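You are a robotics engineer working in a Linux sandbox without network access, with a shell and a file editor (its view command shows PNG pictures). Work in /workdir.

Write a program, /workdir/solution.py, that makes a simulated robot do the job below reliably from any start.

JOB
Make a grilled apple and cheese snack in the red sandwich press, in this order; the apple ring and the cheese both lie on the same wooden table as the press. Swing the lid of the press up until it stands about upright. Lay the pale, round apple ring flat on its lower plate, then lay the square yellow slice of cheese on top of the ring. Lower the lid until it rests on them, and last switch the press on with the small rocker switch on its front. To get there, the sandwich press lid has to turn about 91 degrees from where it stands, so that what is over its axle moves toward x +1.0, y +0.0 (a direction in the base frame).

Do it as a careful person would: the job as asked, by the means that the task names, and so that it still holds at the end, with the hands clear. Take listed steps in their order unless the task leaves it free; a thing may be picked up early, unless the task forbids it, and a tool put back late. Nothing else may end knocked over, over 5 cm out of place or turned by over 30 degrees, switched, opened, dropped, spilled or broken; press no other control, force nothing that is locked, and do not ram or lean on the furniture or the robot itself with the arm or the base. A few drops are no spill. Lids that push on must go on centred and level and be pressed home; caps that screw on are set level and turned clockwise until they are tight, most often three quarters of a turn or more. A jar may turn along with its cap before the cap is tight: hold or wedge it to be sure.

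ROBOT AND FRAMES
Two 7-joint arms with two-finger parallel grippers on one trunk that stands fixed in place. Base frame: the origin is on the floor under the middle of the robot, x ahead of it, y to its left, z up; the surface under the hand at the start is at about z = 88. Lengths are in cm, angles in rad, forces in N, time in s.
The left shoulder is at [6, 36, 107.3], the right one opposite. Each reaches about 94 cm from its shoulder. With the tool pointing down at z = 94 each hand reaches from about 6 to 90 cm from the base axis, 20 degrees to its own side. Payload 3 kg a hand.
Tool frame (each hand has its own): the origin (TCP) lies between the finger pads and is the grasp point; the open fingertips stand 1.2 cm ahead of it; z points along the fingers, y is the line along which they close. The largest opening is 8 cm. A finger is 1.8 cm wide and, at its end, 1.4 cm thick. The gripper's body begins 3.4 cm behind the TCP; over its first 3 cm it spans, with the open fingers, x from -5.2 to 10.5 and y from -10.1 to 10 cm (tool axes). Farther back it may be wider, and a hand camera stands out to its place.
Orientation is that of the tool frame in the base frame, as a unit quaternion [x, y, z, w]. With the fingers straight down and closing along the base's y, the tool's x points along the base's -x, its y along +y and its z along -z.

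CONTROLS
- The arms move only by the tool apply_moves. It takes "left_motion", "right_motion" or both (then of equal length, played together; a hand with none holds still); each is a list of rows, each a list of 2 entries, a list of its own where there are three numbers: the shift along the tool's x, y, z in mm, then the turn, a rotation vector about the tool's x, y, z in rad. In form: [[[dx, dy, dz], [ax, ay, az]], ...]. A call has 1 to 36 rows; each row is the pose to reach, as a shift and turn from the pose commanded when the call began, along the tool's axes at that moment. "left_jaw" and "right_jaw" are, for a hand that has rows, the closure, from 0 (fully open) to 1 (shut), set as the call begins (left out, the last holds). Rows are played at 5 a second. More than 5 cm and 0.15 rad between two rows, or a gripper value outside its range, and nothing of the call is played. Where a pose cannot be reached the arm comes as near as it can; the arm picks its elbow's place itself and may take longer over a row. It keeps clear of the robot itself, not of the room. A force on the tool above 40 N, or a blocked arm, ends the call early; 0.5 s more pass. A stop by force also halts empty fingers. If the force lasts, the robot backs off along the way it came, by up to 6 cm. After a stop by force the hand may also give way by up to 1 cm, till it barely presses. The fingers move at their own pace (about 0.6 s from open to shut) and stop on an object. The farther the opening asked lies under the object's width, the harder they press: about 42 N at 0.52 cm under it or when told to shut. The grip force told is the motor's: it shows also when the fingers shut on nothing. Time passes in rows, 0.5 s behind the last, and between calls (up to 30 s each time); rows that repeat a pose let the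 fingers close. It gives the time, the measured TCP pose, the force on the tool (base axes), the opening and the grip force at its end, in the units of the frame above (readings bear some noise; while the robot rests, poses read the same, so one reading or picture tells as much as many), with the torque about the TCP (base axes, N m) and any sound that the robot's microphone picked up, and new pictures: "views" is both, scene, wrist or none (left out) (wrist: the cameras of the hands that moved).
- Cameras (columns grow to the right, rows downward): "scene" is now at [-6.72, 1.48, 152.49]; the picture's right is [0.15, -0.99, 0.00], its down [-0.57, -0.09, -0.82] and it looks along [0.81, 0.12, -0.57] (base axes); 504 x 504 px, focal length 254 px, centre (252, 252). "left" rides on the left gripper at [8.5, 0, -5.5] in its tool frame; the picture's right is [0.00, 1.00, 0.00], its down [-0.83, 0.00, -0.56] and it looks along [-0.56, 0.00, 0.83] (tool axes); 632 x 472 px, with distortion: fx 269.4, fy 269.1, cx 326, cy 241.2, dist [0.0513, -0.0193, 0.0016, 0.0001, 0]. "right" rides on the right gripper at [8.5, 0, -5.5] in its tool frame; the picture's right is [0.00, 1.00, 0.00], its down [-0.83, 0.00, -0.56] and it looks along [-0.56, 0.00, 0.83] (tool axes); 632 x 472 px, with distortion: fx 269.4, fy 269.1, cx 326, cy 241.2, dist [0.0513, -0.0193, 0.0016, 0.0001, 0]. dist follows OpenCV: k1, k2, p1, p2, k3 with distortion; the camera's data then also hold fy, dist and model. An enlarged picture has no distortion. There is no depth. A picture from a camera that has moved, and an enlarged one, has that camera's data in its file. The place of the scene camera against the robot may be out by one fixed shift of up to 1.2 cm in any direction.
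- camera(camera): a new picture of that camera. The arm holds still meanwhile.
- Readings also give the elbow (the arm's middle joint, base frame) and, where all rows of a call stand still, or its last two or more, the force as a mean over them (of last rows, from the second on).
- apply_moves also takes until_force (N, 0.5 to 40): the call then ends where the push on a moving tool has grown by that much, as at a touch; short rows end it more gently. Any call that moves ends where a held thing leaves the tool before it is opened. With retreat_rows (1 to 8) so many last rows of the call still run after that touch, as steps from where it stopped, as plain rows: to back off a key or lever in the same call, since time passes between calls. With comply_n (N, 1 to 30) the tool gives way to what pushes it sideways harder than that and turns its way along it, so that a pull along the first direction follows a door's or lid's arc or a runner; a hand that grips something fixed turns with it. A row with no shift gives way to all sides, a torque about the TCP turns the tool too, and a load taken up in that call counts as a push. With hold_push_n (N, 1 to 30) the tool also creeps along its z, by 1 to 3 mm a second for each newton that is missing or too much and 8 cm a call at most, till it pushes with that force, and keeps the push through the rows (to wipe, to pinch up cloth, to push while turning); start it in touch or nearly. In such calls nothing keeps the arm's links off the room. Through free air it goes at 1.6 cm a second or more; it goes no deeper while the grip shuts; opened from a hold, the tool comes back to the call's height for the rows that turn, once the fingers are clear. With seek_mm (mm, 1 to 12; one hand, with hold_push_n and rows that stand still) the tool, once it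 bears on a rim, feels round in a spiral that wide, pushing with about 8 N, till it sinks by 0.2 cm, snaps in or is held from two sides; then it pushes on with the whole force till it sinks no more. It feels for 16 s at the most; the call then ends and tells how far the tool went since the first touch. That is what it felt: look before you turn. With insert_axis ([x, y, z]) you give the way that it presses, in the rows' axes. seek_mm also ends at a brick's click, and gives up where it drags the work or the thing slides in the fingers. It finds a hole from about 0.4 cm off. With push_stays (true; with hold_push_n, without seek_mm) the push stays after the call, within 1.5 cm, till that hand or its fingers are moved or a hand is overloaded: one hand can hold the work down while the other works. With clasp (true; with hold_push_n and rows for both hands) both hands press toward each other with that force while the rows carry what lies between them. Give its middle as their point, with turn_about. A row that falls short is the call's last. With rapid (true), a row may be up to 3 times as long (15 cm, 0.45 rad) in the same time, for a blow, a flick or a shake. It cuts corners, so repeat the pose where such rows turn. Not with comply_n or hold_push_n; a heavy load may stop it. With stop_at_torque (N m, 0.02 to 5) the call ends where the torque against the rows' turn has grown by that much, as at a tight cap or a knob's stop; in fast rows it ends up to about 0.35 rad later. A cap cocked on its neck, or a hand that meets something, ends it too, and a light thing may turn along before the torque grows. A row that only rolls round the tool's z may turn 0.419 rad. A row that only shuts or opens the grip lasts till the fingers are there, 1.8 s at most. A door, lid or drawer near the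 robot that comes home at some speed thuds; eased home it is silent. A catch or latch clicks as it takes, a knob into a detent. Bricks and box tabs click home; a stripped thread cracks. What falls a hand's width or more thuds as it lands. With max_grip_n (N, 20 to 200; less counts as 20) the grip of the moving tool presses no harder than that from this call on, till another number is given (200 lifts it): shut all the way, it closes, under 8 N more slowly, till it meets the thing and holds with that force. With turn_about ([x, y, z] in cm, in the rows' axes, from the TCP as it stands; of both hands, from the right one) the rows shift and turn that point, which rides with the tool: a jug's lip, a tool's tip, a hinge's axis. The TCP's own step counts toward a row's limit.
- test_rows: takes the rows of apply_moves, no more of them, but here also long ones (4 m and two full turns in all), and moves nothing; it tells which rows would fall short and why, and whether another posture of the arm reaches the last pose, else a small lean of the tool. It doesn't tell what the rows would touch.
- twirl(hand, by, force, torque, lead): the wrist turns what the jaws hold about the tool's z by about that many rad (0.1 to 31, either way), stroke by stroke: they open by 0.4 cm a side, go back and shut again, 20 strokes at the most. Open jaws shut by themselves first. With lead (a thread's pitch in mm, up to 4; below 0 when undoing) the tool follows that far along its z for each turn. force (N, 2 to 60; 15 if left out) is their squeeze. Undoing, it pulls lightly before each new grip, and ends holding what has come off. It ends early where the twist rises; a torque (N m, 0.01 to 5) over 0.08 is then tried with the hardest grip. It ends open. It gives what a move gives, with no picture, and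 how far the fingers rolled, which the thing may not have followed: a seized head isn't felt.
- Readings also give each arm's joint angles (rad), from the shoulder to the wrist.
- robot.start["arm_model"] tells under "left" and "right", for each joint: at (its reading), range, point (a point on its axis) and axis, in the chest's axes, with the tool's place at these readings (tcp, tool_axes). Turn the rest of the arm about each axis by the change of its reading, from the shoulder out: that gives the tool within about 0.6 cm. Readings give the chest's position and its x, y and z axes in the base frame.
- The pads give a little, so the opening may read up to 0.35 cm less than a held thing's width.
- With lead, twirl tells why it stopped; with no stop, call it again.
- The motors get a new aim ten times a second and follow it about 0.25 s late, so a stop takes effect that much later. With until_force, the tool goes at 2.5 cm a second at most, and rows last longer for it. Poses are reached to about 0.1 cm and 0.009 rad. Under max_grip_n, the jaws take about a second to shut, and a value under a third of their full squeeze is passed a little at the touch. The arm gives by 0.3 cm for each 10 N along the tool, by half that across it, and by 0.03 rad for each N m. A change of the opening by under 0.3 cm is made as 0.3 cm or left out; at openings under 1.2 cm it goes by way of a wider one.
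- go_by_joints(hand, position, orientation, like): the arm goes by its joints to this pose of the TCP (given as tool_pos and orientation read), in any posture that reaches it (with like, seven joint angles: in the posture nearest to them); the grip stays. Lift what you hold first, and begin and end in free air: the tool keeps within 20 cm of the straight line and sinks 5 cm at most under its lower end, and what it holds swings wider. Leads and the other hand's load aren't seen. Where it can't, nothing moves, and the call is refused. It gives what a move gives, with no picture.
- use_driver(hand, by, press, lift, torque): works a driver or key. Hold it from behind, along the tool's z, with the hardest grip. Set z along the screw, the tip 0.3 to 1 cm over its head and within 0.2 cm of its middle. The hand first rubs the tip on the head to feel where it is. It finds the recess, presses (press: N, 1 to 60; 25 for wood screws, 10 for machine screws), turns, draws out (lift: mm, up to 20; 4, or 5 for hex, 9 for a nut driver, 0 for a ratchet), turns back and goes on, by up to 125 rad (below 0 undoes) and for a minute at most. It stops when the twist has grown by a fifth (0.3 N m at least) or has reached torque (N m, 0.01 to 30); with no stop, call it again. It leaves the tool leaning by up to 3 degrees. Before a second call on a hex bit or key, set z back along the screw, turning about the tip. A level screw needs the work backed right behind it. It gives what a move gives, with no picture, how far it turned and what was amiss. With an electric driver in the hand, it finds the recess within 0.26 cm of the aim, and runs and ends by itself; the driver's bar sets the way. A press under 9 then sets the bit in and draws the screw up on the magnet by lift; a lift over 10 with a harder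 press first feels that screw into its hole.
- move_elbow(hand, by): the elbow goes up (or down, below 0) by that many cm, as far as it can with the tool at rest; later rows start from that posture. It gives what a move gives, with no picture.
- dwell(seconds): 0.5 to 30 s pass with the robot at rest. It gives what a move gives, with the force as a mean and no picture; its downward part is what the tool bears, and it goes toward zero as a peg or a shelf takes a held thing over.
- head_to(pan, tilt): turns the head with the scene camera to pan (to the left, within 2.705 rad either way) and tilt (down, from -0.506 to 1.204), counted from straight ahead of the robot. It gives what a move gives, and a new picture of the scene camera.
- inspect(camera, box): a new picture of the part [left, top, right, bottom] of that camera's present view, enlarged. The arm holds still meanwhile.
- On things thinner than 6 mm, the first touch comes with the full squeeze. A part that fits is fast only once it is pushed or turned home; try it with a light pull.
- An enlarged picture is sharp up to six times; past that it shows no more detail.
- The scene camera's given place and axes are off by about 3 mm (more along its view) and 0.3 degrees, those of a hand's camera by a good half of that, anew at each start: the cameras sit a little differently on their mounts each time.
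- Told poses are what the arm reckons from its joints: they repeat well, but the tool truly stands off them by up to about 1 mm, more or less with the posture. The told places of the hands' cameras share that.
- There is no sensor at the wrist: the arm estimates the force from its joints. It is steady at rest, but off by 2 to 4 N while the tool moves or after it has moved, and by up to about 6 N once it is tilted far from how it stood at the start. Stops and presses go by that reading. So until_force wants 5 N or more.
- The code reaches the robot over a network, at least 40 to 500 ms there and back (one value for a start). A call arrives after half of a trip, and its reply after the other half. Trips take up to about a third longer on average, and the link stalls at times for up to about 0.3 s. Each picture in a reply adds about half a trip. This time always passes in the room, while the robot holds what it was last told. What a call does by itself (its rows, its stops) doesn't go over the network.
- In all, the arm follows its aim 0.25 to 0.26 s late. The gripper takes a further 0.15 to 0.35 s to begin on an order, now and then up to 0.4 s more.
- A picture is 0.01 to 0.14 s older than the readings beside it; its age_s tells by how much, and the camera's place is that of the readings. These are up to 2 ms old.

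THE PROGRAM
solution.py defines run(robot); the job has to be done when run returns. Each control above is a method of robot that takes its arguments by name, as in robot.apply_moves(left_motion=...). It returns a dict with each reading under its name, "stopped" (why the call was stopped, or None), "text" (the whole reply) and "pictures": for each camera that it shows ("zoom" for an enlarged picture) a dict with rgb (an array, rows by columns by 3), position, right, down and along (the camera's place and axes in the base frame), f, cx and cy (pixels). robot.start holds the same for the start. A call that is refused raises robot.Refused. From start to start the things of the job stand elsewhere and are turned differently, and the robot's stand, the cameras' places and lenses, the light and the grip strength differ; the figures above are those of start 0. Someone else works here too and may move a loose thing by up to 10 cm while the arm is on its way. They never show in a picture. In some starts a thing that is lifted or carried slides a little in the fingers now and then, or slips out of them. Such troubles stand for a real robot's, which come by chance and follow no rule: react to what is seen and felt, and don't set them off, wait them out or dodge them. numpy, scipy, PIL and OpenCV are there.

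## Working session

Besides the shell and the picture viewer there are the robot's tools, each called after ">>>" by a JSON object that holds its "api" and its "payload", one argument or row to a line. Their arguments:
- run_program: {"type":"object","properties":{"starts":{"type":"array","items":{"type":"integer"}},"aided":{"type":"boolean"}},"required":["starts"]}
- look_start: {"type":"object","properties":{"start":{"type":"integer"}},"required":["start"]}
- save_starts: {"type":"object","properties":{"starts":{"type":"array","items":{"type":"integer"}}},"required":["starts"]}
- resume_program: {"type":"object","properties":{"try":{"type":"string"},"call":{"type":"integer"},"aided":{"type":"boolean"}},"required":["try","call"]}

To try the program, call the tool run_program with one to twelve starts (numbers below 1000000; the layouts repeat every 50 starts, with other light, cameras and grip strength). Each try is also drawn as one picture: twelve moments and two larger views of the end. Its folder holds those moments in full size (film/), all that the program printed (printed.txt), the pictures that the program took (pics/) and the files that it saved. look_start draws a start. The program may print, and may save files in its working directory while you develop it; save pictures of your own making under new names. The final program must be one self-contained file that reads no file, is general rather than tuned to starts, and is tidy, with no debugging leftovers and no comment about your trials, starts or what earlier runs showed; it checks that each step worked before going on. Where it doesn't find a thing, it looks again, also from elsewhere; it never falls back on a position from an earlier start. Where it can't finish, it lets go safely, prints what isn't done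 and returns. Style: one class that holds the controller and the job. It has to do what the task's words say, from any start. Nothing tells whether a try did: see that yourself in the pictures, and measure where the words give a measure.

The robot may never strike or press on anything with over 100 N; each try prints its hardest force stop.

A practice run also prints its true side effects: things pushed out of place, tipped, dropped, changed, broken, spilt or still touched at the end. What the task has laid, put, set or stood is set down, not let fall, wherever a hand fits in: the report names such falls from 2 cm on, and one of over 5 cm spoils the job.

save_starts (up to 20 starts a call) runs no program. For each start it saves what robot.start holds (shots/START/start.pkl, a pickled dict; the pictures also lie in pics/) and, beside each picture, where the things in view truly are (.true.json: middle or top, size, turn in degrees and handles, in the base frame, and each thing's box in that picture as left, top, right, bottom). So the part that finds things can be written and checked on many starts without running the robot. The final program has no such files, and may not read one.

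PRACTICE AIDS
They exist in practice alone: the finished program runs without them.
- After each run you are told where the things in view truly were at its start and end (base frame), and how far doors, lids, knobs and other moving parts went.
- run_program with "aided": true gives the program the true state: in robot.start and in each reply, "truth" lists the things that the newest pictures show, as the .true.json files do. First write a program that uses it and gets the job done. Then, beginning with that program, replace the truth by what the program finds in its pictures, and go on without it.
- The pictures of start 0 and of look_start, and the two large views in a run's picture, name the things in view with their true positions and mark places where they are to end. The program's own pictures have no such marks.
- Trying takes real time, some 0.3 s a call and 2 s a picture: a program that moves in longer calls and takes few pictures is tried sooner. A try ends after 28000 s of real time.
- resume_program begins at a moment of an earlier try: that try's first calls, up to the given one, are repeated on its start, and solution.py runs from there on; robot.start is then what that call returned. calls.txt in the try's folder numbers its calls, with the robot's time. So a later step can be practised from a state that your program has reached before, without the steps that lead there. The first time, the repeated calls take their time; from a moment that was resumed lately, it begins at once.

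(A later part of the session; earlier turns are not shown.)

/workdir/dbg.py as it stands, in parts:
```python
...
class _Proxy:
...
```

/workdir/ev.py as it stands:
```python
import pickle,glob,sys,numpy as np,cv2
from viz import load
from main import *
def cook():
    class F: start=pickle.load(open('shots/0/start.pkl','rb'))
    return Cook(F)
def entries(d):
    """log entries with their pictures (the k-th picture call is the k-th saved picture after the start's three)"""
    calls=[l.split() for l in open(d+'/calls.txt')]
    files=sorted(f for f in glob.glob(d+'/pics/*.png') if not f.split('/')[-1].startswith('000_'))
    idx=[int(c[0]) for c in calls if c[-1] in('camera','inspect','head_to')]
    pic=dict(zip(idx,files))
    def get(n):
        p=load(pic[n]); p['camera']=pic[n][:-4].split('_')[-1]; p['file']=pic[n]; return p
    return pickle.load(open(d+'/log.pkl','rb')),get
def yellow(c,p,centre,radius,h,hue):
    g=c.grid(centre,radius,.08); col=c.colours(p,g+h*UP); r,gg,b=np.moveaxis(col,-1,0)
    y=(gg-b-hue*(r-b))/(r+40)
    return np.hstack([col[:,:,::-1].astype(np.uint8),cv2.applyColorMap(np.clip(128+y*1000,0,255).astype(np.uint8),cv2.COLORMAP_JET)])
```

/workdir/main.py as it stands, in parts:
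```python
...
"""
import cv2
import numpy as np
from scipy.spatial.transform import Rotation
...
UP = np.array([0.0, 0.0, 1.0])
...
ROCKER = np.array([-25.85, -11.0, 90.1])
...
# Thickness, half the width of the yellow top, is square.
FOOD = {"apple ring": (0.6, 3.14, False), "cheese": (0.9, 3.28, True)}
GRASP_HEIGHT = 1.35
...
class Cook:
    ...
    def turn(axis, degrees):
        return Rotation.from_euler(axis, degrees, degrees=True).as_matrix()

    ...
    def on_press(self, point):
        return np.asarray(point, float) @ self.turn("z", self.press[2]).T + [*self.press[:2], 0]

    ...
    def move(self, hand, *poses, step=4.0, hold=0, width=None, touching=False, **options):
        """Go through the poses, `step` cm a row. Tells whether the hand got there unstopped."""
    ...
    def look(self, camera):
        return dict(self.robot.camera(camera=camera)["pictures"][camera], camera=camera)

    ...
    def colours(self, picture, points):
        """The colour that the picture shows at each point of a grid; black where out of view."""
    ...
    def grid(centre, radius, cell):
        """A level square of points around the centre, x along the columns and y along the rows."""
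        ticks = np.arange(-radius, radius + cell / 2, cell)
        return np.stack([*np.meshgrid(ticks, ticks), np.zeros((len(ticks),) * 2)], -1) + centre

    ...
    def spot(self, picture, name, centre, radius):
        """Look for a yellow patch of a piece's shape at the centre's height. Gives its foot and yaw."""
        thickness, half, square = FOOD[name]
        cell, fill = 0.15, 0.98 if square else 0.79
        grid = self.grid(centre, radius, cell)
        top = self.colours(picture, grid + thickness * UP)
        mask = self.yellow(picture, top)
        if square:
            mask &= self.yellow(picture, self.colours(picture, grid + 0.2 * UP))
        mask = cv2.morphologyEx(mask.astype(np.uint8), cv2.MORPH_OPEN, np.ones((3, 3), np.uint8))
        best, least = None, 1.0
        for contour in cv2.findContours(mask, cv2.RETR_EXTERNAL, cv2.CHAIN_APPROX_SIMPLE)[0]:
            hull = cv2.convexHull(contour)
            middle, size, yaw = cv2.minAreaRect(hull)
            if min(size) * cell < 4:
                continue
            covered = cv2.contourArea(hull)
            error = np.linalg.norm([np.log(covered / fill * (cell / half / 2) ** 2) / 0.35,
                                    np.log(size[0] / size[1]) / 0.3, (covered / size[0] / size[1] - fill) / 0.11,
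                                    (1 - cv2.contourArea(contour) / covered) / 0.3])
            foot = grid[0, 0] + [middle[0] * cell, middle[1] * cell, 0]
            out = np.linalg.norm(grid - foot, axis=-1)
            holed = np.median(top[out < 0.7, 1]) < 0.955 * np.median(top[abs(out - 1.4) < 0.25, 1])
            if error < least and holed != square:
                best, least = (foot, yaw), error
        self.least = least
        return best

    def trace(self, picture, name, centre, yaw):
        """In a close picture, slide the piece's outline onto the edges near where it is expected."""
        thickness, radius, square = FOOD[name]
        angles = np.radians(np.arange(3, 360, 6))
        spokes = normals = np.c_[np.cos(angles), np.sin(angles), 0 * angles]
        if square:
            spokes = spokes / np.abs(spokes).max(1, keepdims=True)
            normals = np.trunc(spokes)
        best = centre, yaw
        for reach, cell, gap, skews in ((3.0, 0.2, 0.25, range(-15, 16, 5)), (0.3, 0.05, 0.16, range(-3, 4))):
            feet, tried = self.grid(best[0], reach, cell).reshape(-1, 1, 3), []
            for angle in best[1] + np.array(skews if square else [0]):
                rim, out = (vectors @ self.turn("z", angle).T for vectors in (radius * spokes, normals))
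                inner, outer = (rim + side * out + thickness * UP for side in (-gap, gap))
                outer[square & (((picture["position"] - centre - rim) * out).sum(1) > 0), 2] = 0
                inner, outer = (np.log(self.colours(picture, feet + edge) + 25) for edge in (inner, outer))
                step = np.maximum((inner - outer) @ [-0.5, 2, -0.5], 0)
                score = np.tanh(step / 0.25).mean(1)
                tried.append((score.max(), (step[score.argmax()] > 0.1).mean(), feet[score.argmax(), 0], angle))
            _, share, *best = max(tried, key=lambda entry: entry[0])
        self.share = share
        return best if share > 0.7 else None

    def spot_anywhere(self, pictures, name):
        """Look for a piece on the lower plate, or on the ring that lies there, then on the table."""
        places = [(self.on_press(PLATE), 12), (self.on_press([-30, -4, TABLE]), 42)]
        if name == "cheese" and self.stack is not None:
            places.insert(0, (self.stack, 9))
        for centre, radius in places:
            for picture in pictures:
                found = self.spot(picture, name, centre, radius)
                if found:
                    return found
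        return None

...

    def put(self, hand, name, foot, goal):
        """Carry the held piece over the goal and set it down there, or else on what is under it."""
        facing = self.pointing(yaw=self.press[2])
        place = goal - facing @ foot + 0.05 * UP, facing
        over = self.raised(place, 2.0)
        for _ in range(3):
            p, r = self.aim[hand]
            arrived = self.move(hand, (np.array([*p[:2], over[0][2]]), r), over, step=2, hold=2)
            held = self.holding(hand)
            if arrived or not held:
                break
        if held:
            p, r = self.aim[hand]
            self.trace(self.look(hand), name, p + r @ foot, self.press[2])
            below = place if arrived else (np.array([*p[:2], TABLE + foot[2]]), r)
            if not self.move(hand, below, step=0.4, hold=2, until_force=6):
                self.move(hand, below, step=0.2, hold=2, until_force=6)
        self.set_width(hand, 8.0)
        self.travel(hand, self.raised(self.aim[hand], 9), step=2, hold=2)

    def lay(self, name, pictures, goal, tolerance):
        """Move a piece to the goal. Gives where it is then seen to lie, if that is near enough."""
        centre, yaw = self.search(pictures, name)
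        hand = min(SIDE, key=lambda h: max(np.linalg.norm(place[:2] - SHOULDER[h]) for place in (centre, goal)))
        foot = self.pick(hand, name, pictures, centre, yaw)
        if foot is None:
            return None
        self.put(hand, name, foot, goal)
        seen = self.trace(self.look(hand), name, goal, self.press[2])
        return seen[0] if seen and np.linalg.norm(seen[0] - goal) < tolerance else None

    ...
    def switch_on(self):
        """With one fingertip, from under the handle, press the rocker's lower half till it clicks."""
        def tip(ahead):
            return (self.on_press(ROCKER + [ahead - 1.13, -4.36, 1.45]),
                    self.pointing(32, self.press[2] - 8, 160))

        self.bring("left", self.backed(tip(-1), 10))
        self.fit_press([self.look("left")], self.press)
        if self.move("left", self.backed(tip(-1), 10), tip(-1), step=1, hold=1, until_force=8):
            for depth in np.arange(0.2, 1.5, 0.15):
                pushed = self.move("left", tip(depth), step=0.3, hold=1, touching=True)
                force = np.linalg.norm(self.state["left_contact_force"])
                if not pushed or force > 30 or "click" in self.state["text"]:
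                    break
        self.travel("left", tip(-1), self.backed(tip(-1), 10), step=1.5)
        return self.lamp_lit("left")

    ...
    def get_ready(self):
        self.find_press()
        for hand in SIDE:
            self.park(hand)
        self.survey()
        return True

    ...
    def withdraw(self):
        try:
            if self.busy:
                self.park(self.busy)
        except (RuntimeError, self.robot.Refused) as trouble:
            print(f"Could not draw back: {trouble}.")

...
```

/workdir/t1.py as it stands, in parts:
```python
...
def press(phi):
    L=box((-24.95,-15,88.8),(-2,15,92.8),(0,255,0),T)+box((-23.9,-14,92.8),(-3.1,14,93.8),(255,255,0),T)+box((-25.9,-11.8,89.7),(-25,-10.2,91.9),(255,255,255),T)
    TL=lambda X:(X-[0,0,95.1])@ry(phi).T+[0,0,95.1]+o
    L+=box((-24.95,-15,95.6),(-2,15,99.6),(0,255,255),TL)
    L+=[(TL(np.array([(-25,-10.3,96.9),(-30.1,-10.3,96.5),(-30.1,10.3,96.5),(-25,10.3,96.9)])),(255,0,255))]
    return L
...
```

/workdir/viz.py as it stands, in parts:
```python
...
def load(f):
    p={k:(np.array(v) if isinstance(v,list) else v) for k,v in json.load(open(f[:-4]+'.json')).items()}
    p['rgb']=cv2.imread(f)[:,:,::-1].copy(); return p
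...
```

```bash
cd /workdir && for s in 57 56 64 53; do echo $s; tail -n 20 runs/011_start$s/log.txt | grep -E "n=(2|3|5|6|9|12) |fit" | sed -E 's/q=\[[^]]*\]//' | cut -c1-140; done; cat > t15.py <<'E'
from ev import *
c=cook(); ims=[]
for d,k in [('runs/011_start55',4),('runs/011_start60',1),('runs/011_start60',4),('runs/011_start63',7)]:
    log,get=entries(d)
    es=[e for e in log if e[0]=='trace']
    p=get(es[k][1]); ims.append(p['rgb'][:,:,::-1])
cv2.imwrite('v/a.png',np.vstack([np.hstack(ims[:2]),np.hstack(ims[2:])]))
E
python t15.py
```

```text
57
#70 t=158 r n=6 [43.09, -10.43, 105.86] F[1.7, 1.5, 2.4] w=4.44 g=0.1   
   > fit_press True ['l', 'r'] [79.49, -4.96, -0.0, 3.04] err [0.09, 0.04, -0.0, -0.16] q [0.32, 0.2, 1769.0] (0.9s)
   > fit_press True ['l'] [79.06, -4.89, 0.18, 3.52] err [-0.34, 0.11, 0.18, 0.32] q [0.34, 0.25, 783.0] (0.2s)
#77 t=177 l n=12 [51.13, -20.39, 91.6] F[0.1, -1.6, -0.1] w=8.01 g=0.0   
#78 t=178 l n=5 [52.29, -20.26, 91.53] F[-0.6, -1.7, 0.8] w=8.01 g=0.0   
#79 t=180 l n=2 [52.38, -20.28, 91.57] F[-2.4, -1.6, 0.5] w=8.01 g=0.0   
#80 t=181 l n=2 [52.4, -20.33, 91.62] F[-3.8, -0.7, 0.1] w=8.01 g=0.1   
#81 t=182 l n=2 [52.41, -20.4, 91.56] F[-6.9, -1.4, 0.6] w=8.01 g=0.1   
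#82 t=183 l n=2 [52.42, -20.48, 91.62] F[-8.9, -1.1, 0.6] w=8.01 g=0.0   
#83 t=184 l n=2 [52.43, -20.51, 91.57] F[-10.8, -0.8, 1.5] w=8.01 g=0.0   
#84 t=185 l n=2 [52.45, -20.52, 91.64] F[-14.7, -1.1, 1.8] w=8.01 g=0.0   
#85 t=186 l n=2 [52.48, -20.54, 91.58] F[-16.3, -0.9, 2.6] w=8.01 g=0.1   
#86 t=187 l n=2 [52.51, -20.59, 91.58] F[-18.6, -1.6, 2.2] w=8.01 g=0.1   
#87 t=190 l n=9 [42.68, -19.23, 96.87] F[1.0, -0.2, -0.3] w=8.01 g=0.1   heard: click
   > fit_press True ['l'] [79.8, -4.58, 1.52, 3.66] err [0.4, 0.32, 0.95, 0.56] q [0.42, 0.21, 928.0] (0.3s)
56
#79 t=158 l n=6 [47.67, 10.55, 105.89] F[-0.3, 2.1, -2.9] w=4.38 g=0.1   
   > fit_press True ['l', 'r'] [84.4, 5.02, 0.06, 2.84] err [0.1, 0.02, 0.06, -0.26] q [0.31, 0.16, 1972.0] (1.0s)
   > fit_press True ['l'] [84.41, 4.81, -0.94, 2.86] err [0.11, -0.19, -0.94, -0.24] q [0.34, 0.24, 887.0] (0.3s)
#86 t=175 l n=12 [56.18, -10.08, 91.58] F[-2.5, 3.9, 3.6] w=7.98 g=0.0   
#87 t=177 l n=6 [57.31, -10.13, 91.59] F[-4.7, 4.2, 0.7] w=7.98 g=0.0   
#88 t=178 l n=2 [57.35, -10.21, 91.58] F[-8.3, 4.7, 1.6] w=7.98 g=0.1   
#89 t=179 l n=2 [57.34, -10.25, 91.63] F[-8.6, 3.8, 0.9] w=7.98 g=0.1   
#90 t=180 l n=2 [57.35, -10.35, 91.6] F[-13.4, 3.6, 3.0] w=7.98 g=0.2   
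#91 t=181 l n=2 [57.35, -10.34, 91.52] F[-14.1, 4.3, 2.8] w=7.98 g=0.1   
#92 t=182 l n=2 [57.36, -10.36, 91.54] F[-14.9, 4.8, 2.3] w=7.98 g=0.2   
#93 t=183 l n=2 [57.6, -10.37, 91.35] F[-16.4, 2.5, -0.5] w=7.98 g=0.5   heard: click
#94 t=185 l n=9 [47.84, -8.81, 96.76] F[0.6, 3.5, 0.1] w=7.98 g=0.0   
   > fit_press True ['l'] [84.71, 5.07, 0.75, 3.23] err [0.31, -0.03, 0.18, 0.43] q [0.39, 0.21, 983.0] (0.3s)
64
#79 t=159 l n=6 [43.31, 5.3, 105.59] F[-1.1, -0.4, 0.7] w=4.44 g=0.1   
   > fit_press True ['l', 'r'] [79.59, 0.33, 0.47, 2.83] err [0.19, 0.33, 0.47, -0.47] q [0.3, 0.17, 1784.0] (0.9s)
   > fit_press True ['l'] [79.4, -0.06, 0.01, 3.1] err [0.0, -0.06, 0.01, -0.2] q [0.31, 0.24, 891.0] (0.3s)
#86 t=177 l n=12 [51.52, -15.43, 91.54] F[-2.5, 0.2, 0.5] w=8.01 g=0.1   
#87 t=178 l n=5 [52.38, -15.47, 91.58] F[-6.6, 0.7, 0.5] w=8.01 g=0.1   
#88 t=179 l n=2 [52.38, -15.45, 91.59] F[-7.9, 0.7, 0.6] w=8.01 g=0.0   
#89 t=180 l n=2 [52.41, -15.54, 91.62] F[-10.6, 1.0, 0.9] w=8.01 g=0.0   
#90 t=181 l n=2 [52.42, -15.63, 91.61] F[-12.1, 1.1, 1.1] w=8.01 g=0.0   
#91 t=182 l n=2 [52.44, -15.71, 91.62] F[-15.7, 0.8, 1.4] w=8.01 g=0.0   
#92 t=183 l n=2 [52.53, -15.68, 91.44] F[-15.2, -0.2, -1.6] w=8.01 g=0.0   heard: click
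#93 t=186 l n=9 [42.98, -14.24, 96.84] F[-1.5, 0.8, -0.2] w=8.01 g=0.1   
   > fit_press True ['l'] [79.16, 0.14, -0.09, 3.53] err [-0.24, 0.14, -0.09, 0.23] q [0.39, 0.21, 904.0] (0.2s)
53
#80 t=181 r n=6 [43.25, -10.39, 105.83] F[0.6, 2.2, 0.0] w=4.37 g=0.0   
   > fit_press True ['l', 'r'] [79.41, -4.78, 0.36, 2.74] err [0.11, 0.22, 0.36, -0.36] q [0.31, 0.19, 1775.0] (0.9s)
   > fit_press True ['l'] [79.54, -5.31, -0.93, 3.04] err [0.24, -0.31, -0.93, -0.06] q [0.33, 0.24, 784.0] (0.2s)
#87 t=201 l n=12 [51.35, -20.24, 91.58] F[1.5, 0.8, 0.8] w=8.0 g=0.1   
#88 t=203 l n=5 [52.23, -20.32, 91.5] F[-3.7, 0.2, -0.7] w=8.0 g=0.1   
#89 t=204 l n=2 [52.24, -20.34, 91.52] F[-5.1, 0.6, -0.1] w=8.0 g=0.1   
#90 t=205 l n=2 [52.23, -20.4, 91.51] F[-6.0, 0.0, 0.6] w=8.0 g=0.1   
#91 t=206 l n=2 [52.39, -20.4, 91.38] F[-9.0, -0.6, -0.9] w=8.0 g=0.0   heard: click
#92 t=209 l n=9 [42.94, -18.89, 96.8] F[2.3, 0.9, -1.9] w=8.0 g=0.0   
   > fit_press True ['l'] [79.25, -4.93, 0.31, 3.63] err [-0.15, 0.07, 0.31, 0.53] q [0.38, 0.21, 769.0] (0.2s)
```

View /workdir/v/a.png

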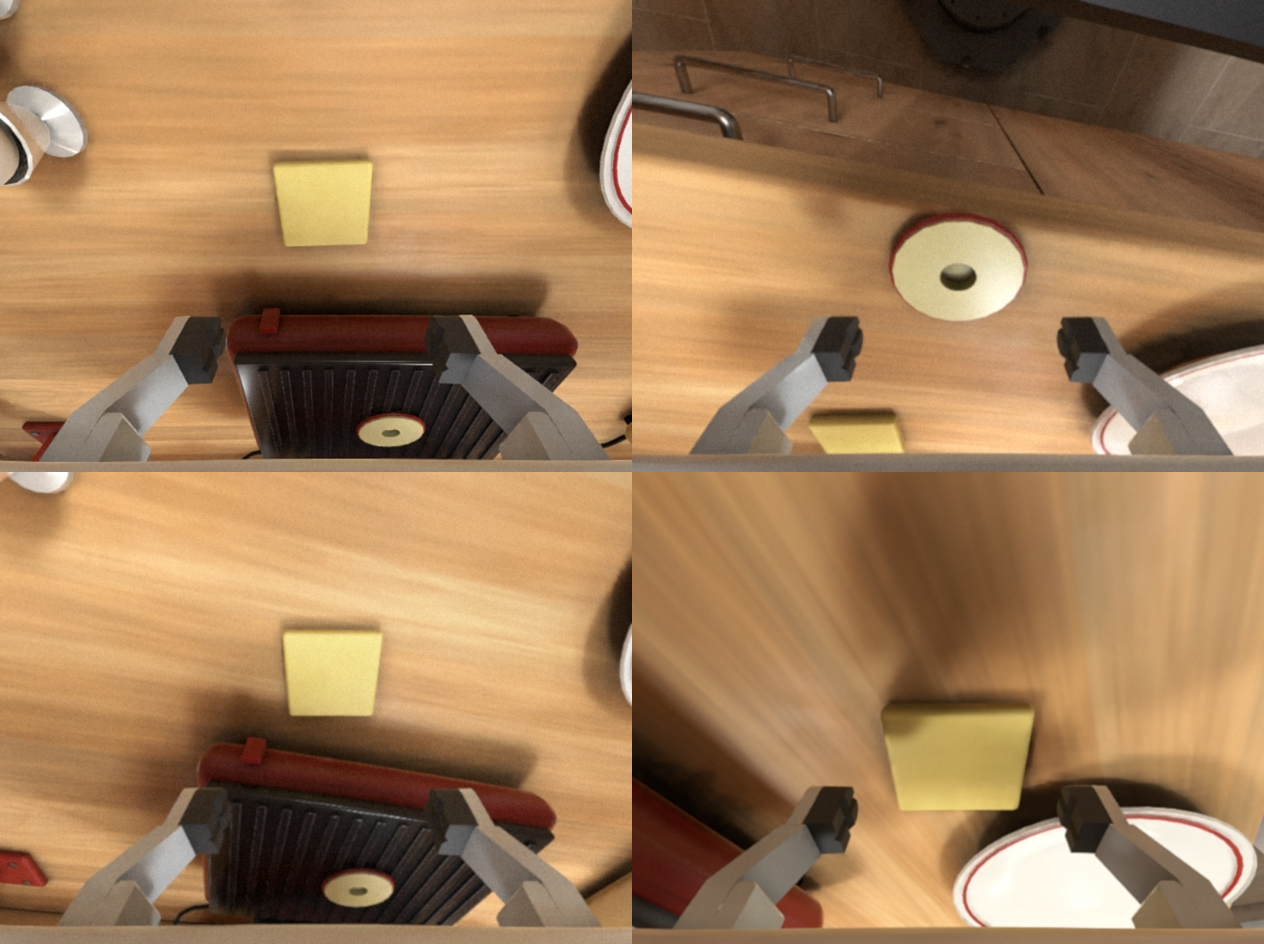

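```bash
cd /workdir && python - <<'E'
s=open('main.py').read()
def rep(a,b):
    global s
    assert s.count(a)==1,(s.count(a),a); s=s.replace(a,b)
a=s.index("        best = centre, yaw\n"); b=s.index("    def spot_anywhere")
s=s[:a]+'''        foot = centre
        for reach, cell, gap, skew, lifts in ((3.0, 0.2, 0.28, 5, [0]), (0.63, 0.07, 0.16, 1, np.arange(-3, 4) / 5)):
            feet = np.concatenate([self.grid(foot + lift * UP, reach, cell).reshape(-1, 1, 3) for lift in lifts])
            tried = []
            for angle in yaw + skew * np.array(range(-3, 4) if square else [0]):
                rim, out = (vectors @ self.turn("z", angle).T for vectors in (radius * spokes, normals))
                inner, outer = (rim + side * out + thickness * UP for side in (-gap, gap))
                outer[square & (((picture["position"] - centre - rim) * out).sum(1) > 0), 2] = 0
                inner, outer = (np.log(self.colours(picture, feet + edge) + 25) for edge in (inner, outer))
                step = np.maximum((inner - outer) @ [-0.5, 2, -0.5], 0)
                score = np.tanh(step / 0.25).mean(1)
                tried.append((score.max(), (step[score.argmax()] > 0.1).mean(), feet[score.argmax(), 0], angle))
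            _, share, foot, yaw = max(tried, key=lambda entry: entry[0])
        self.share, self.lift = share, foot[2] - centre[2]
        return (np.array([*foot[:2], centre[2]]), yaw) if share > 0.7 else None

'''+s[b:]
rep('''        def tip(ahead):
            return (self.on_press(ROCKER + [ahead - 1.13, -4.36, 1.45]),''','''        def tip(ahead, down=0.0):
            return (self.on_press(ROCKER + [ahead - 1.13, -4.36, 1.45 - down]),''')
rep('''            for depth in np.arange(0.2, 1.5, 0.15):
                pushed = self.move("left", tip(depth), step=0.3, hold=1, touching=True)
                force = np.linalg.norm(self.state["left_contact_force"])
                if not pushed or force > 30 or "click" in self.state["text"]:''','''            force = 0.0
            for depth in np.arange(0.1, 2.0, 0.15):
                pushed = self.move("left", tip(depth, 0.03 * min(force, 18)), step=0.3, hold=1, touching=True)
                force = -self.state["left_contact_force"][0]
                if not pushed or force > 27 or "click" in self.state["text"]:''')
open('main.py','w').write(s)
E
cat > t12.py <<'E'
from ev import *
import time
c=cook(); 
for d in sorted(sum([glob.glob(a) for a in sys.argv[1:]],[])):
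    log,get=entries(d); s=d[9:]
    for e in log:
        if e[0]=='trace':
            p=get(e[1]); t=np.array(e[5]['centre']); t0=time.time()
            o=c.trace(p,e[2],e[3],e[4])
            s+=f" | {c.share:.2f} {c.lift:+.1f} "+(f"{(o[0]-t)[0]:+.1f}{(o[0]-t)[1]:+.1f}" if o else f"NONE{np.linalg.norm((t-e[3])[:2]):.0f}")
    print(s,'%.1fs'%(time.time()-t0))
E
python t12.py 'runs/011_*'
cat > ex7.py <<'E'


def run(robot):
    p=_Proxy(robot); c=Cook(p)
    try:
        c.get_ready(); print(c.switch_on()); c.withdraw()
    finally: open('log.txt','w').write('\n'.join(_out)+'\n')
E
cat main.py dbg.py ex7.py > solution.py
```

```text
start52 | 1.00 -0.4 +0.3+0.2 | 1.00 -0.2 +0.4+0.1 | 1.00 -0.2 +0.5+0.1 | 1.00 +0.2 +0.1+0.1 | 1.00 -0.4 +0.0+0.3 | 0.98 -0.2 +0.0+0.3 | 0.98 +0.0 +0.1+0.2 | 1.00 -0.2 +0.3+0.2 0.8s
start53 | 1.00 -0.6 +0.4+0.1 | 1.00 -0.6 +0.5+0.1 | 1.00 -0.6 +0.5+0.1 | 1.00 +0.0 +0.2+0.1 | 0.98 -0.6 +0.3+0.3 | 0.40 +0.6 NONE7 | 1.00 -0.6 +0.3+0.2 | 1.00 -0.6 +0.4+0.2 | 0.82 +0.6 -1.8+2.7 | 1.00 -0.4 +0.3+0.2 0.7s
start55 | 1.00 -0.6 +0.2-0.2 | 1.00 -0.4 -0.1-0.3 | 0.90 -0.4 +0.3-0.1 | 1.00 -0.2 +0.1-0.1 | 1.00 -0.6 +0.2-0.0 | 1.00 -0.6 +0.3-0.0 | 0.97 -0.4 +0.1-0.1 | 1.00 -0.4 +0.1-0.1 0.8s
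start56 | 1.00 -0.2 +0.1-0.1 | 0.18 -0.6 NONE8 | 1.00 +0.0 +0.1+0.0 | 1.00 +0.0 +0.3+0.1 | 0.95 +0.0 +0.3-0.0 | 1.00 +0.4 -0.2-0.1 | 1.00 -0.2 +0.2+0.0 | 1.00 -0.2 +0.4+0.1 | 0.97 +0.0 +0.2-0.1 | 1.00 +0.0 +0.1-0.0 0.7s
start57 | 1.00 -0.4 +0.0+0.3 | 1.00 +0.0 +0.2-0.0 | 1.00 -0.2 +0.4+0.0 | 1.00 +0.2 +0.1+0.0 | 1.00 -0.4 +0.3+0.2 | 1.00 -0.2 +0.3+0.2 | 1.00 -0.2 +0.4-0.0 | 1.00 -0.2 +0.3+0.0 0.5s
start58 | 1.00 -0.4 +0.1+0.2 | 1.00 -0.2 +0.1+0.2 | 1.00 -0.2 +0.2+0.1 | 1.00 +0.4 -0.3+0.1 | 1.00 -0.4 -0.0+0.1 | 1.00 -0.2 -0.0+0.1 | 1.00 -0.2 +0.3+0.1 | 1.00 -0.2 +0.2+0.1 0.8s
start60 | 1.00 -0.6 +0.5+0.2 | 1.00 -0.6 +0.6+0.2 | 0.88 -0.6 +0.6+0.1 | 1.00 -0.2 +0.5+0.1 | 1.00 -0.6 +0.6+0.3 | 1.00 -0.6 +0.6+0.2 | 0.93 -0.4 +0.3+0.1 | 1.00 -0.6 +0.5+0.1 0.4s
start62 | 1.00 -0.2 -0.1-0.2 | 1.00 -0.2 +0.0-0.3 | 1.00 -0.2 +0.2-0.2 | 1.00 +0.2 -0.2-0.2 | 1.00 -0.4 +0.2-0.1 | 1.00 -0.4 +0.3-0.1 | 1.00 -0.2 +0.3-0.2 | 1.00 -0.2 -0.0-0.3 0.4s
start63 | 1.00 -0.2 +0.0-0.2 | 1.00 -0.2 +0.1-0.2 | 0.98 -0.4 +0.5-0.2 | 1.00 +0.2 -0.1-0.1 | 1.00 -0.6 +0.3-0.0 | 0.42 +0.2 NONE5 | 1.00 -0.6 +0.1+0.4 | 0.97 -0.6 +0.2+0.5 | 0.77 +0.2 -1.7+0.4 | 1.00 -0.4 +0.2+0.1 0.5s
start64 | 1.00 -0.6 +0.2+0.3 | 1.00 -0.2 +0.1+0.2 | 0.92 -0.2 +0.2+0.1 | 1.00 +0.0 -0.0+0.1 | 1.00 -0.6 +0.2+0.2 | 0.52 -0.6 NONE6 | 1.00 -0.6 +0.2+0.2 | 1.00 -0.4 +0.3+0.2 | 0.97 -0.4 +0.4-0.0 | 1.00 -0.4 +0.2+0.1 0.5s
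```

>>> {"api": "run_program", "payload": {
  "starts": [57,56,64],
  "aided": true
}}

```text
start 57: the program ran to its end; ended at 46 s after 22 calls; force stops 0; side effects: none; picture: runs/012_start57/film.png
truly, at the start (base frame, cm): sandwich press lid middle [65.3, -5.0, 97.3], turned to -0.0 degrees (shut 0.0, open 100.0); apple ring middle [29.2, -18.7, 88.3], turned 20.0 degrees; raclette cheese middle [44.9, -7.3, 88.4], turned -144.0 degrees; sandwich press switch middle [53.9, -16.0, 90.8], turned to -7.0 degrees (shut -7.0, open 7.0)
truly, at the end (base frame, cm): sandwich press lid middle [65.3, -5.0, 97.3], turned to -0.0 degrees (shut 0.0, open 100.0); apple ring middle [29.2, -18.7, 88.3], turned 20.0 degrees; raclette cheese middle [44.9, -7.3, 88.4], turned -144.0 degrees; sandwich press switch middle [53.9, -16.0, 90.7], turned to 7.0 degrees (shut -7.0, open 7.0); white egg middle [32.0, -28.0, 94.2], turned -91.0 degrees; white egg middle [39.0, -28.0, 94.2], turned -91.0 degrees; nut mill crank middle [61.6, -47.0, 102.5], turned to 0.0 degrees (shut 0.0, open 360.0); chilled dough ball middle [35.1, 36.9, 89.6], turned -91.0 degrees; chilled dough ball middle [40.6, 36.9, 89.6], turned -91.0 degrees; chilled dough ball middle [35.1, 42.7, 89.6], turned -91.0 degrees; egg cup middle [32.0, -28.0, 90.2], turned -90.0 degrees; baking bowl middle [40.0, -47.0, 91.0], turned 144.0 degrees; egg cup middle [39.0, -28.0, 90.2], turned -90.0 degrees; chilled dough ball middle [40.6, 42.7, 89.6], turned -91.0 degrees; chilled dough ball middle [35.1, 48.5, 89.6], turned -91.0 degrees; dough tray middle [38.0, 43.0, 89.0], turned -90.0 degrees
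truly, parts that move: sandwich press lid turns from 0 (shut) to 100 (open) degrees: -0 at the start, -0 to -0 on the way, -0 at the end; sandwich press switch turns from -7 (shut) to 7 (open) degrees: -7 at the start, -7 to 7 on the way, 7 at the end; wafer iron dial turns from 0 (shut) to 60 (open) degrees: 0 at the start, 0 to 0 on the way, 0 at the end; nut mill crank turns from 0 (shut) to 360 (open) degrees: 0 at the start, 0 to 0 on the way, 0 at the end; top tin drawer slides from 0 (shut) to 410 (open) mm: 0 at the start, 0 to 0 on the way, 0 at the end; middle tin drawer slides from 0 (shut) to 410 (open) mm: 0 at the start, 0 to 0 on the way, 0 at the end
True

start 56: the program ran to its end; ended at 46 s after 28 calls; force stops 0; side effects: none; picture: runs/012_start56/film.png
truly, at the start (base frame, cm): sandwich press lid middle [70.3, 5.0, 97.3], turned to -0.0 degrees (shut 0.0, open 100.0); apple ring middle [35.6, -9.3, 88.3], turned 167.0 degrees; raclette cheese middle [54.0, -4.2, 88.4], turned 108.0 degrees; sandwich press switch middle [58.9, -6.0, 90.8], turned to -7.0 degrees (shut -7.0, open 7.0)
truly, at the end (base frame, cm): sandwich press lid middle [70.7, 5.0, 97.3], turned to -0.0 degrees (shut 0.0, open 100.0); apple ring middle [35.6, -9.3, 88.3], turned 167.0 degrees; raclette cheese middle [53.1, -4.2, 88.4], turned 108.0 degrees; sandwich press switch middle [59.6, -6.3, 90.8], turned to -6.9 degrees (shut -7.0, open 7.0); white egg middle [37.0, -18.0, 94.2], turned -91.0 degrees; baking bowl middle [45.0, -37.0, 91.0], turned 144.0 degrees; white egg middle [44.0, -18.0, 94.2], turned -91.0 degrees; chilled dough ball middle [40.1, 46.9, 89.6], turned -91.0 degrees; nut mill crank middle [66.6, -37.0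, 102.5], turned to 0.0 degrees (shut 0.0, open 360.0); chilled dough ball middle [45.6, 46.9, 89.6], turned -91.0 degrees; wafer plate middle [42.0, 23.0, 89.2], turned -90.0 degrees; chilled dough ball middle [40.1, 52.7, 89.6], turned -91.0 degrees; egg cup middle [37.0, -18.0, 90.2], turned -90.0 degrees
truly, parts that move: sandwich press lid turns from 0 (shut) to 100 (open) degrees: -0 at the start, -0 to -0 on the way, -0 at the end; sandwich press switch turns from -7 (shut) to 7 (open) degrees: -7 at the start, -7 to -6.4 on the way, -6.9 at the end; nut mill crank turns from 0 (shut) to 360 (open) degrees: 0 at the start, 0 to 0 on the way, 0 at the end; top tin drawer slides from 0 (shut) to 410 (open) mm: 0 at the start, 0 to 0 on the way, 0 at the end; middle tin drawer slides from 0 (shut) to 410 (open) mm: 0 at the start, 0 to 0 on the way, 0 at the end
False

start 64: the program ran to its end; ended at 37 s after 18 calls; force stops 0; side effects: none; picture: runs/012_start64/film.png
truly, at the start (base frame, cm): sandwich press lid middle [65.3, 0.0, 97.3], turned to -0.0 degrees (shut 0.0, open 100.0); apple ring middle [34.4, 2.3, 88.3], turned 36.0 degrees; raclette cheese middle [46.7, -5.3, 88.4], turned -156.0 degrees; sandwich press switch middle [53.9, -11.0, 90.8], turned to -7.0 degrees (shut -7.0, open 7.0)
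truly, at the end (base frame, cm): sandwich press lid middle [65.3, 0.0, 97.3], turned to -0.0 degrees (shut 0.0, open 100.0); apple ring middle [34.4, 2.3, 88.3], turned 36.0 degrees; raclette cheese middle [46.7, -5.3, 88.4], turned -156.0 degrees; sandwich press switch middle [53.9, -11.0, 90.7], turned to 7.0 degrees (shut -7.0, open 7.0); white egg middle [32.0, -23.0, 94.2], turned -91.0 degrees; white egg middle [39.0, -23.0, 94.2], turned -91.0 degrees; nut mill crank middle [61.6, -42.0, 102.5], turned to 0.0 degrees (shut 0.0, open 360.0); baking bowl middle [40.0, -42.0, 91.0], turned 144.0 degrees; chilled dough ball middle [35.1, 41.9, 89.6], turned -91.0 degrees; chilled dough ball middle [40.6, 41.9, 89.6], turned -91.0 degrees; chilled dough ball middle [35.1, 47.7, 89.6], turned -91.0 degrees; egg cup middle [32.0, -23.0, 90.2], turned -90.0 degrees; chilled dough ball middle [40.6, 47.7, 89.6], turned -91.0 degrees; egg cup middle [39.0, -23.0, 90.2], turned -90.0 degrees; wafer iron dial middle [54.8, 39.5, 92.2], turned to 0.0 degrees (shut 0.0, open 60.0); dough tray middle [38.0, 48.0, 89.0], turned -90.0 degrees
truly, parts that move: sandwich press lid turns from 0 (shut) to 100 (open) degrees: -0 at the start, -0 to -0 on the way, -0 at the end; sandwich press switch turns from -7 (shut) to 7 (open) degrees: -7 at the start, -7 to 7 on the way, 7 at the end; wafer iron dial turns from 0 (shut) to 60 (open) degrees: 0 at the start, 0 to 0 on the way, 0 at the end; nut mill crank turns from 0 (shut) to 360 (open) degrees: 0 at the start, 0 to 0 on the way, 0 at the end; top tin drawer slides from 0 (shut) to 410 (open) mm: 0 at the start, 0 to 0 on the way, 0 at the end; middle tin drawer slides from 0 (shut) to 410 (open) mm: 0 at the start, 0 to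 0 on the way, 0 at the end
True
```

```bash
cd /workdir && for s in 57 56 64; do echo $s; tail -n +5 runs/012_start$s/log.txt | sed -E 's/q=\[[^]]*\]//' | cut -c1-140; done; ls runs/012_start56/film; python -c "
import pickle;o=pickle.load(open('shots/6/start.pkl','rb'));print([t for t in o.get('truth',[])])"; cat shots/6/pics/*scene.true.json | python -c "
import json,sys
for t in json.load(sys.stdin):
    if 'switch' in t['name']: print(t)"
```

```text
57
#9 t=17 l n=33 [43.26, -19.06, 96.92] F[0.9, -1.1, 1.2] w=8.01 g=0.0   
   > fit_press True ['l'] [79.18, -5.2, -0.62, 0.16] err [-0.22, -0.2, -0.62, 0.16] q [0.34, 0.24, 741.0] (0.2s)
#11 t=23 l n=12 [51.08, -20.23, 91.57] F[-0.5, -1.0, 0.8] w=8.01 g=0.2   
#12 t=25 l n=5 [52.1, -20.34, 91.51] F[1.0, -2.1, 0.1] w=8.01 g=0.1   
#13 t=26 l n=2 [52.24, -20.27, 91.58] F[1.0, -0.1, 0.3] w=8.01 g=0.1   
#14 t=27 l n=2 [52.31, -20.32, 91.6] F[-2.0, -1.1, 0.9] w=8.01 g=0.1   
#15 t=28 l n=2 [52.32, -20.4, 91.56] F[-5.5, -1.0, 1.6] w=8.01 g=0.1   
#16 t=29 l n=2 [52.31, -20.45, 91.48] F[-7.1, -0.4, 1.6] w=8.01 g=0.2   
#17 t=30 l n=2 [52.31, -20.45, 91.43] F[-9.1, -1.4, 2.3] w=8.01 g=0.1   
#18 t=32 l n=2 [52.49, -20.5, 91.25] F[-9.6, -1.9, -0.9] w=8.01 g=0.1   heard: click
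#19 t=34 l n=9 [42.63, -19.04, 96.87] F[1.9, -1.6, 0.4] w=8.01 g=0.0   
#20 t=41 l n=30 [39.1, -13.08, 101.97] F[-1.5, 0.7, -0.9] w=8.01 g=0.2   
   > fit_press True ['l'] [79.7, -4.88, 0.5, 0.38] err [0.3, 0.12, 0.5, 0.38] q [0.35, 0.22, 836.0] (0.3s)
   > lamp_lit True [209.7, 6.14] true 7.0 (0.3s)
#22 t=46 l n=19 [34.12, 35.93, 130.08] F[-0.3, -2.7, -1.7] w=8.01 g=0.1   
56
#9 t=14 l n=30 [47.87, -9.19, 96.75] F[-1.7, 2.6, 0.9] w=8.01 g=0.1   
   > fit_press True ['l'] [84.2, 5.16, -0.2, 0.09] err [-0.2, 0.16, -0.2, 0.09] q [0.36, 0.26, 667.0] (0.2s)
#11 t=20 l n=12 [56.13, -10.06, 91.78] F[-3.0, 1.9, 5.4] w=7.98 g=0.0   
#12 t=21 l n=5 [57.18, -10.19, 91.73] F[-4.3, 2.9, 7.9] w=7.98 g=0.0   
#13 t=22 l n=2 [57.27, -10.18, 91.72] F[-6.1, 1.6, 9.9] w=7.95 g=0.0   
#14 t=23 l n=2 [57.39, -10.23, 91.72] F[-5.1, 2.6, 10.5] w=7.98 g=0.1   
#15 t=24 l n=2 [57.4, -10.23, 91.72] F[-6.7, 2.5, 11.1] w=7.98 g=0.1   
#16 t=25 l n=2 [57.42, -10.29, 91.72] F[-10.9, 1.7, 10.6] w=7.98 g=0.0   
#17 t=26 l n=2 [57.43, -10.33, 91.69] F[-13.2, 1.7, 12.8] w=7.95 g=0.0   
#18 t=27 l n=2 [57.43, -10.41, 91.69] F[-17.1, 3.4, 15.3] w=7.95 g=0.0   
#19 t=28 l n=2 [57.48, -10.41, 91.68] F[-18.0, 3.7, 18.4] w=7.95 g=0.1   
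#20 t=29 l n=2 [57.61, -10.42, 91.67] F[-19.5, 3.3, 19.1] w=7.95 g=0.1   
#21 t=30 l n=2 [57.81, -10.44, 91.65] F[-16.8, 4.2, 18.5] w=7.95 g=0.0   
#22 t=31 l n=2 [57.89, -10.44, 91.67] F[-19.0, 4.0, 18.1] w=7.95 g=0.0   
#23 t=32 l n=2 [58.11, -10.48, 91.64] F[-20.0, 3.8, 18.1] w=7.95 g=0.0   
#24 t=33 l n=2 [58.16, -10.46, 91.66] F[-21.0, 1.6, 17.2] w=7.95 g=0.1   
#25 t=35 l n=9 [47.81, -8.83, 96.61] F[-0.7, 3.1, -0.6] w=8.01 g=0.1   
#26 t=42 l n=30 [44.21, -3.19, 102.1] F[0.9, 0.3, -2.0] w=8.01 g=0.0   
   > fit_press True ['l'] [84.89, 5.49, 2.14, 0.28] err [0.19, 0.09, 0.43, 0.28] q [0.36, 0.21, 766.0] (0.2s)
   > lamp_lit False [14.0, 13.18] true -6.9 (0.3s)
#28 t=46 l n=16 [33.99, 35.96, 129.96] F[1.7, 0.6, -1.3] w=8.01 g=0.0   
64
   > fit_press True ['l', 'r'] [79.61, 0.26, -0.01, -0.21] err [0.21, 0.26, -0.01, -0.21] q [0.3, 0.19, 1827.0] (0.9s)
#9 t=16 l n=31 [43.18, -13.72, 96.7] F[-1.0, 1.0, 1.3] w=8.01 g=0.0   
   > fit_press True ['l'] [79.31, -0.02, 0.06, 0.01] err [-0.09, -0.02, 0.06, 0.01] q [0.36, 0.26, 684.0] (0.2s)
#11 t=21 l n=12 [51.35, -15.38, 91.56] F[-2.7, 1.0, 0.0] w=8.01 g=0.1   
#12 t=22 l n=5 [52.34, -15.4, 91.53] F[-5.9, 1.4, 0.4] w=8.01 g=0.1   
#13 t=23 l n=2 [52.34, -15.47, 91.37] F[-7.9, 1.4, 0.6] w=8.01 g=0.1   
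#14 t=24 l n=2 [52.47, -15.42, 91.23] F[-8.4, 1.1, -0.9] w=8.01 g=0.0   heard: click
#15 t=26 l n=8 [42.97, -14.17, 96.83] F[-0.8, 0.7, 0.5] w=8.01 g=0.1   
#16 t=33 l n=30 [39.3, -8.48, 102.03] F[0.1, 0.1, 0.3] w=8.01 g=0.0   
   > fit_press True ['l'] [79.2, 0.03, -0.35, 0.05] err [-0.2, 0.03, -0.35, 0.05] q [0.29, 0.19, 834.0] (0.2s)
   > lamp_lit True [191.02, 4.18] true 7.0 (0.3s)
#18 t=37 l n=17 [33.99, 35.94, 129.97] F[-0.8, 0.0, -0.1] w=8.01 g=0.1   
00_0s.png
01_0s.png
02_7s.png
03_7s.png
04_7s.png
05_14s.png
06_20s.png
07_25s.png
08_31s.png
09_31s.png
10_41s.png
11_46s.png
[]Traceback (most recent call last):
  File "<string>", line 4, in <module>
    if 'switch' in t['name']: print(t)
                   ~^^^^^^^^
TypeError: string indices must be integers, not 'str'
```

```bash
cd /workdir && python - <<'E'
s=open('main.py').read()
def rep(a,b):
    global s
    assert s.count(a)==1,(s.count(a),a); s=s.replace(a,b)
a=s.index("        foot = centre\n"); b=s.index("    def spot_anywhere")
s=s[:a]+'''        foot = centre
        for reach, cell, gap, skew, scales in ((3.0, 0.2, 0.28, 5, [1]), (0.35, 0.05, 0.14, 1, [0.94, 0.97, 1, 1.03])):
            feet, tried = self.grid(foot, reach, cell).reshape(-1, 1, 3), []
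            for angle, scale in product(yaw + skew * np.arange(-3, 4) if square else [yaw], scales):
                rim, out = (vectors @ self.turn("z", angle).T for vectors in (scale * half * spokes, normals))
                inner, outer = (rim + side * out + thickness * UP for side in (-gap, gap))
                outer[square & (((picture["position"] - centre - rim) * out).sum(1) > 0), 2] = 0
                inner, outer = (np.log(self.colours(picture, feet + edge) + 25) for edge in (inner, outer))
                step = np.maximum((inner - outer) @ [-0.5, 2, -0.5], 0)
                score = np.tanh(step / 0.25).mean(1)
                tried.append((score.max(), (step[score.argmax()] > 0.1).mean(), feet[score.argmax(), 0], angle,scale))
            _, share, foot, yaw, self.lift = max(tried, key=lambda entry: entry[0])
        self.share = share
        return (foot, yaw) if share > 0.75 else None

'''+s[b:]
rep("thickness, radius, square = FOOD[name]","thickness, half, square = FOOD[name]")
rep("import cv2\n","from itertools import product\n\nimport cv2\n")
rep("(0.6, 3.14, False)","(0.6, 3.1, False)"); rep("(0.9, 3.28, True)","(0.9, 3.24, True)")
rep("0.03 * min(force, 18)","0.03 * min(force, 14)")
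rep('''            self.trace(self.look(hand), name, p + r @ foot, self.press[2])
''','')
rep("def put(self, hand, name, foot, goal)","def put(self, hand, foot, goal)"); rep("self.put(hand, name, foot, goal)","self.put(hand, foot, goal)")
open('main.py','w').write(s)
E
sed -i 's/{c.lift:+.1f}/{c.lift:.2f}/' t12.py; python t12.py 'runs/011_*'; cat main.py dbg.py > solution.py
```

```text
start52 | 1.00 1.00 +0.2+0.1 | 1.00 1.00 +0.3+0.1 | 1.00 0.97 +0.2+0.1 | 1.00 1.03 +0.3+0.1 | 1.00 1.00 -0.1+0.0 | 0.98 1.00 -0.0+0.0 | 1.00 1.00 +0.2+0.2 | 1.00 1.00 +0.1+0.2 0.4s
start53 | 1.00 0.97 +0.1+0.1 | 1.00 0.97 -0.0+0.0 | 0.98 0.94 -0.2+0.1 | 1.00 1.00 +0.2+0.1 | 1.00 0.97 +0.0+0.1 | 0.35 0.94 NONE7 | 1.00 0.97 +0.1+0.1 | 1.00 0.94 -0.1-0.0 | 0.97 0.94 -0.3+0.0 | 1.00 0.97 +0.1+0.1 0.4s
start55 | 1.00 0.97 -0.1-0.0 | 1.00 0.97 -0.2+0.1 | 0.93 0.94 -0.2-0.0 | 1.00 1.00 +0.0-0.1 | 1.00 0.97 -0.1-0.0 | 1.00 0.94 -0.2-0.0 | 0.98 0.94 -0.4-0.2 | 1.00 0.97 -0.0-0.1 0.4s
start56 | 1.00 1.00 +0.0-0.1 | 0.17 0.94 NONE8 | 1.00 1.00 +0.2+0.1 | 1.00 1.03 +0.2+0.1 | 0.98 1.00 +0.2-0.0 | 1.00 1.03 +0.1-0.1 | 1.00 1.00 +0.1-0.0 | 1.00 1.00 +0.2-0.0 | 0.98 1.00 +0.3-0.0 | 1.00 1.00 +0.1-0.1 0.4s
start57 | 1.00 1.00 +0.0+0.1 | 1.00 1.00 +0.3-0.1 | 0.92 0.97 +0.2+0.0 | 1.00 1.03 +0.2-0.0 | 0.97 1.00 +0.0+0.1 | 1.00 0.97 +0.1+0.1 | 0.98 1.00 +0.2-0.0 | 1.00 1.00 +0.1+0.0 0.6s
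start58 | 1.00 1.00 -0.1+0.1 | 1.00 1.00 -0.0+0.1 | 0.88 1.00 -0.0+0.0 | 1.00 1.03 -0.0+0.2 | 1.00 1.00 -0.0-0.0 | 0.98 1.00 -0.0-0.1 | 1.00 0.97 +0.0+0.1 | 1.00 1.00 -0.0+0.1 0.4s
start60 | 1.00 0.97 +0.3+0.2 | 1.00 0.94 +0.1+0.2 | 0.88 0.94 +0.0+0.0 | 1.00 1.00 +0.4+0.1 | 1.00 0.97 +0.2+0.2 | 1.00 0.94 +0.1+0.1 | 0.97 0.94 -0.2+0.1 | 1.00 0.97 +0.2+0.1 0.4s
start62 | 1.00 1.00 -0.2-0.2 | 1.00 1.00 -0.1-0.2 | 1.00 0.97 -0.1-0.2 | 1.00 1.03 -0.1-0.2 | 0.97 1.00 -0.0-0.2 | 1.00 0.97 +0.0-0.2 | 1.00 0.97 +0.0-0.2 | 1.00 1.00 -0.2-0.2 0.5s
start63 | 1.00 1.00 -0.1-0.1 | 1.00 1.00 -0.0-0.1 | 0.95 0.97 +0.0-0.1 | 1.00 1.03 -0.0-0.1 | 1.00 0.97 +0.0+0.1 | 0.45 0.94 NONE5 | 1.00 0.97 +0.0+0.1 | 0.98 0.94 -0.0-0.0 | 0.77 1.03 -1.4+0.4 | 1.00 0.97 +0.0+0.1 0.4s
start64 | 1.00 1.00 -0.1-0.0 | 1.00 1.00 -0.0+0.0 | 0.95 0.97 -0.1+0.1 | 1.00 1.03 +0.0+0.1 | 1.00 0.97 -0.0+0.1 | 0.50 0.94 NONE6 | 1.00 0.97 -0.1+0.1 | 1.00 0.97 -0.1+0.0 | 0.98 0.94 -0.1-0.0 | 1.00 1.00 -0.1+0.0 0.4s
```

```bash
cd /workdir && sed -i 's/\[0.94, 0.97, 1, 1.03\]/np.linspace(0.91, 1.06, 6)/' main.py && cat main.py dbg.py > solution.py && python -c "import solution"
```

```text
(no output)
```

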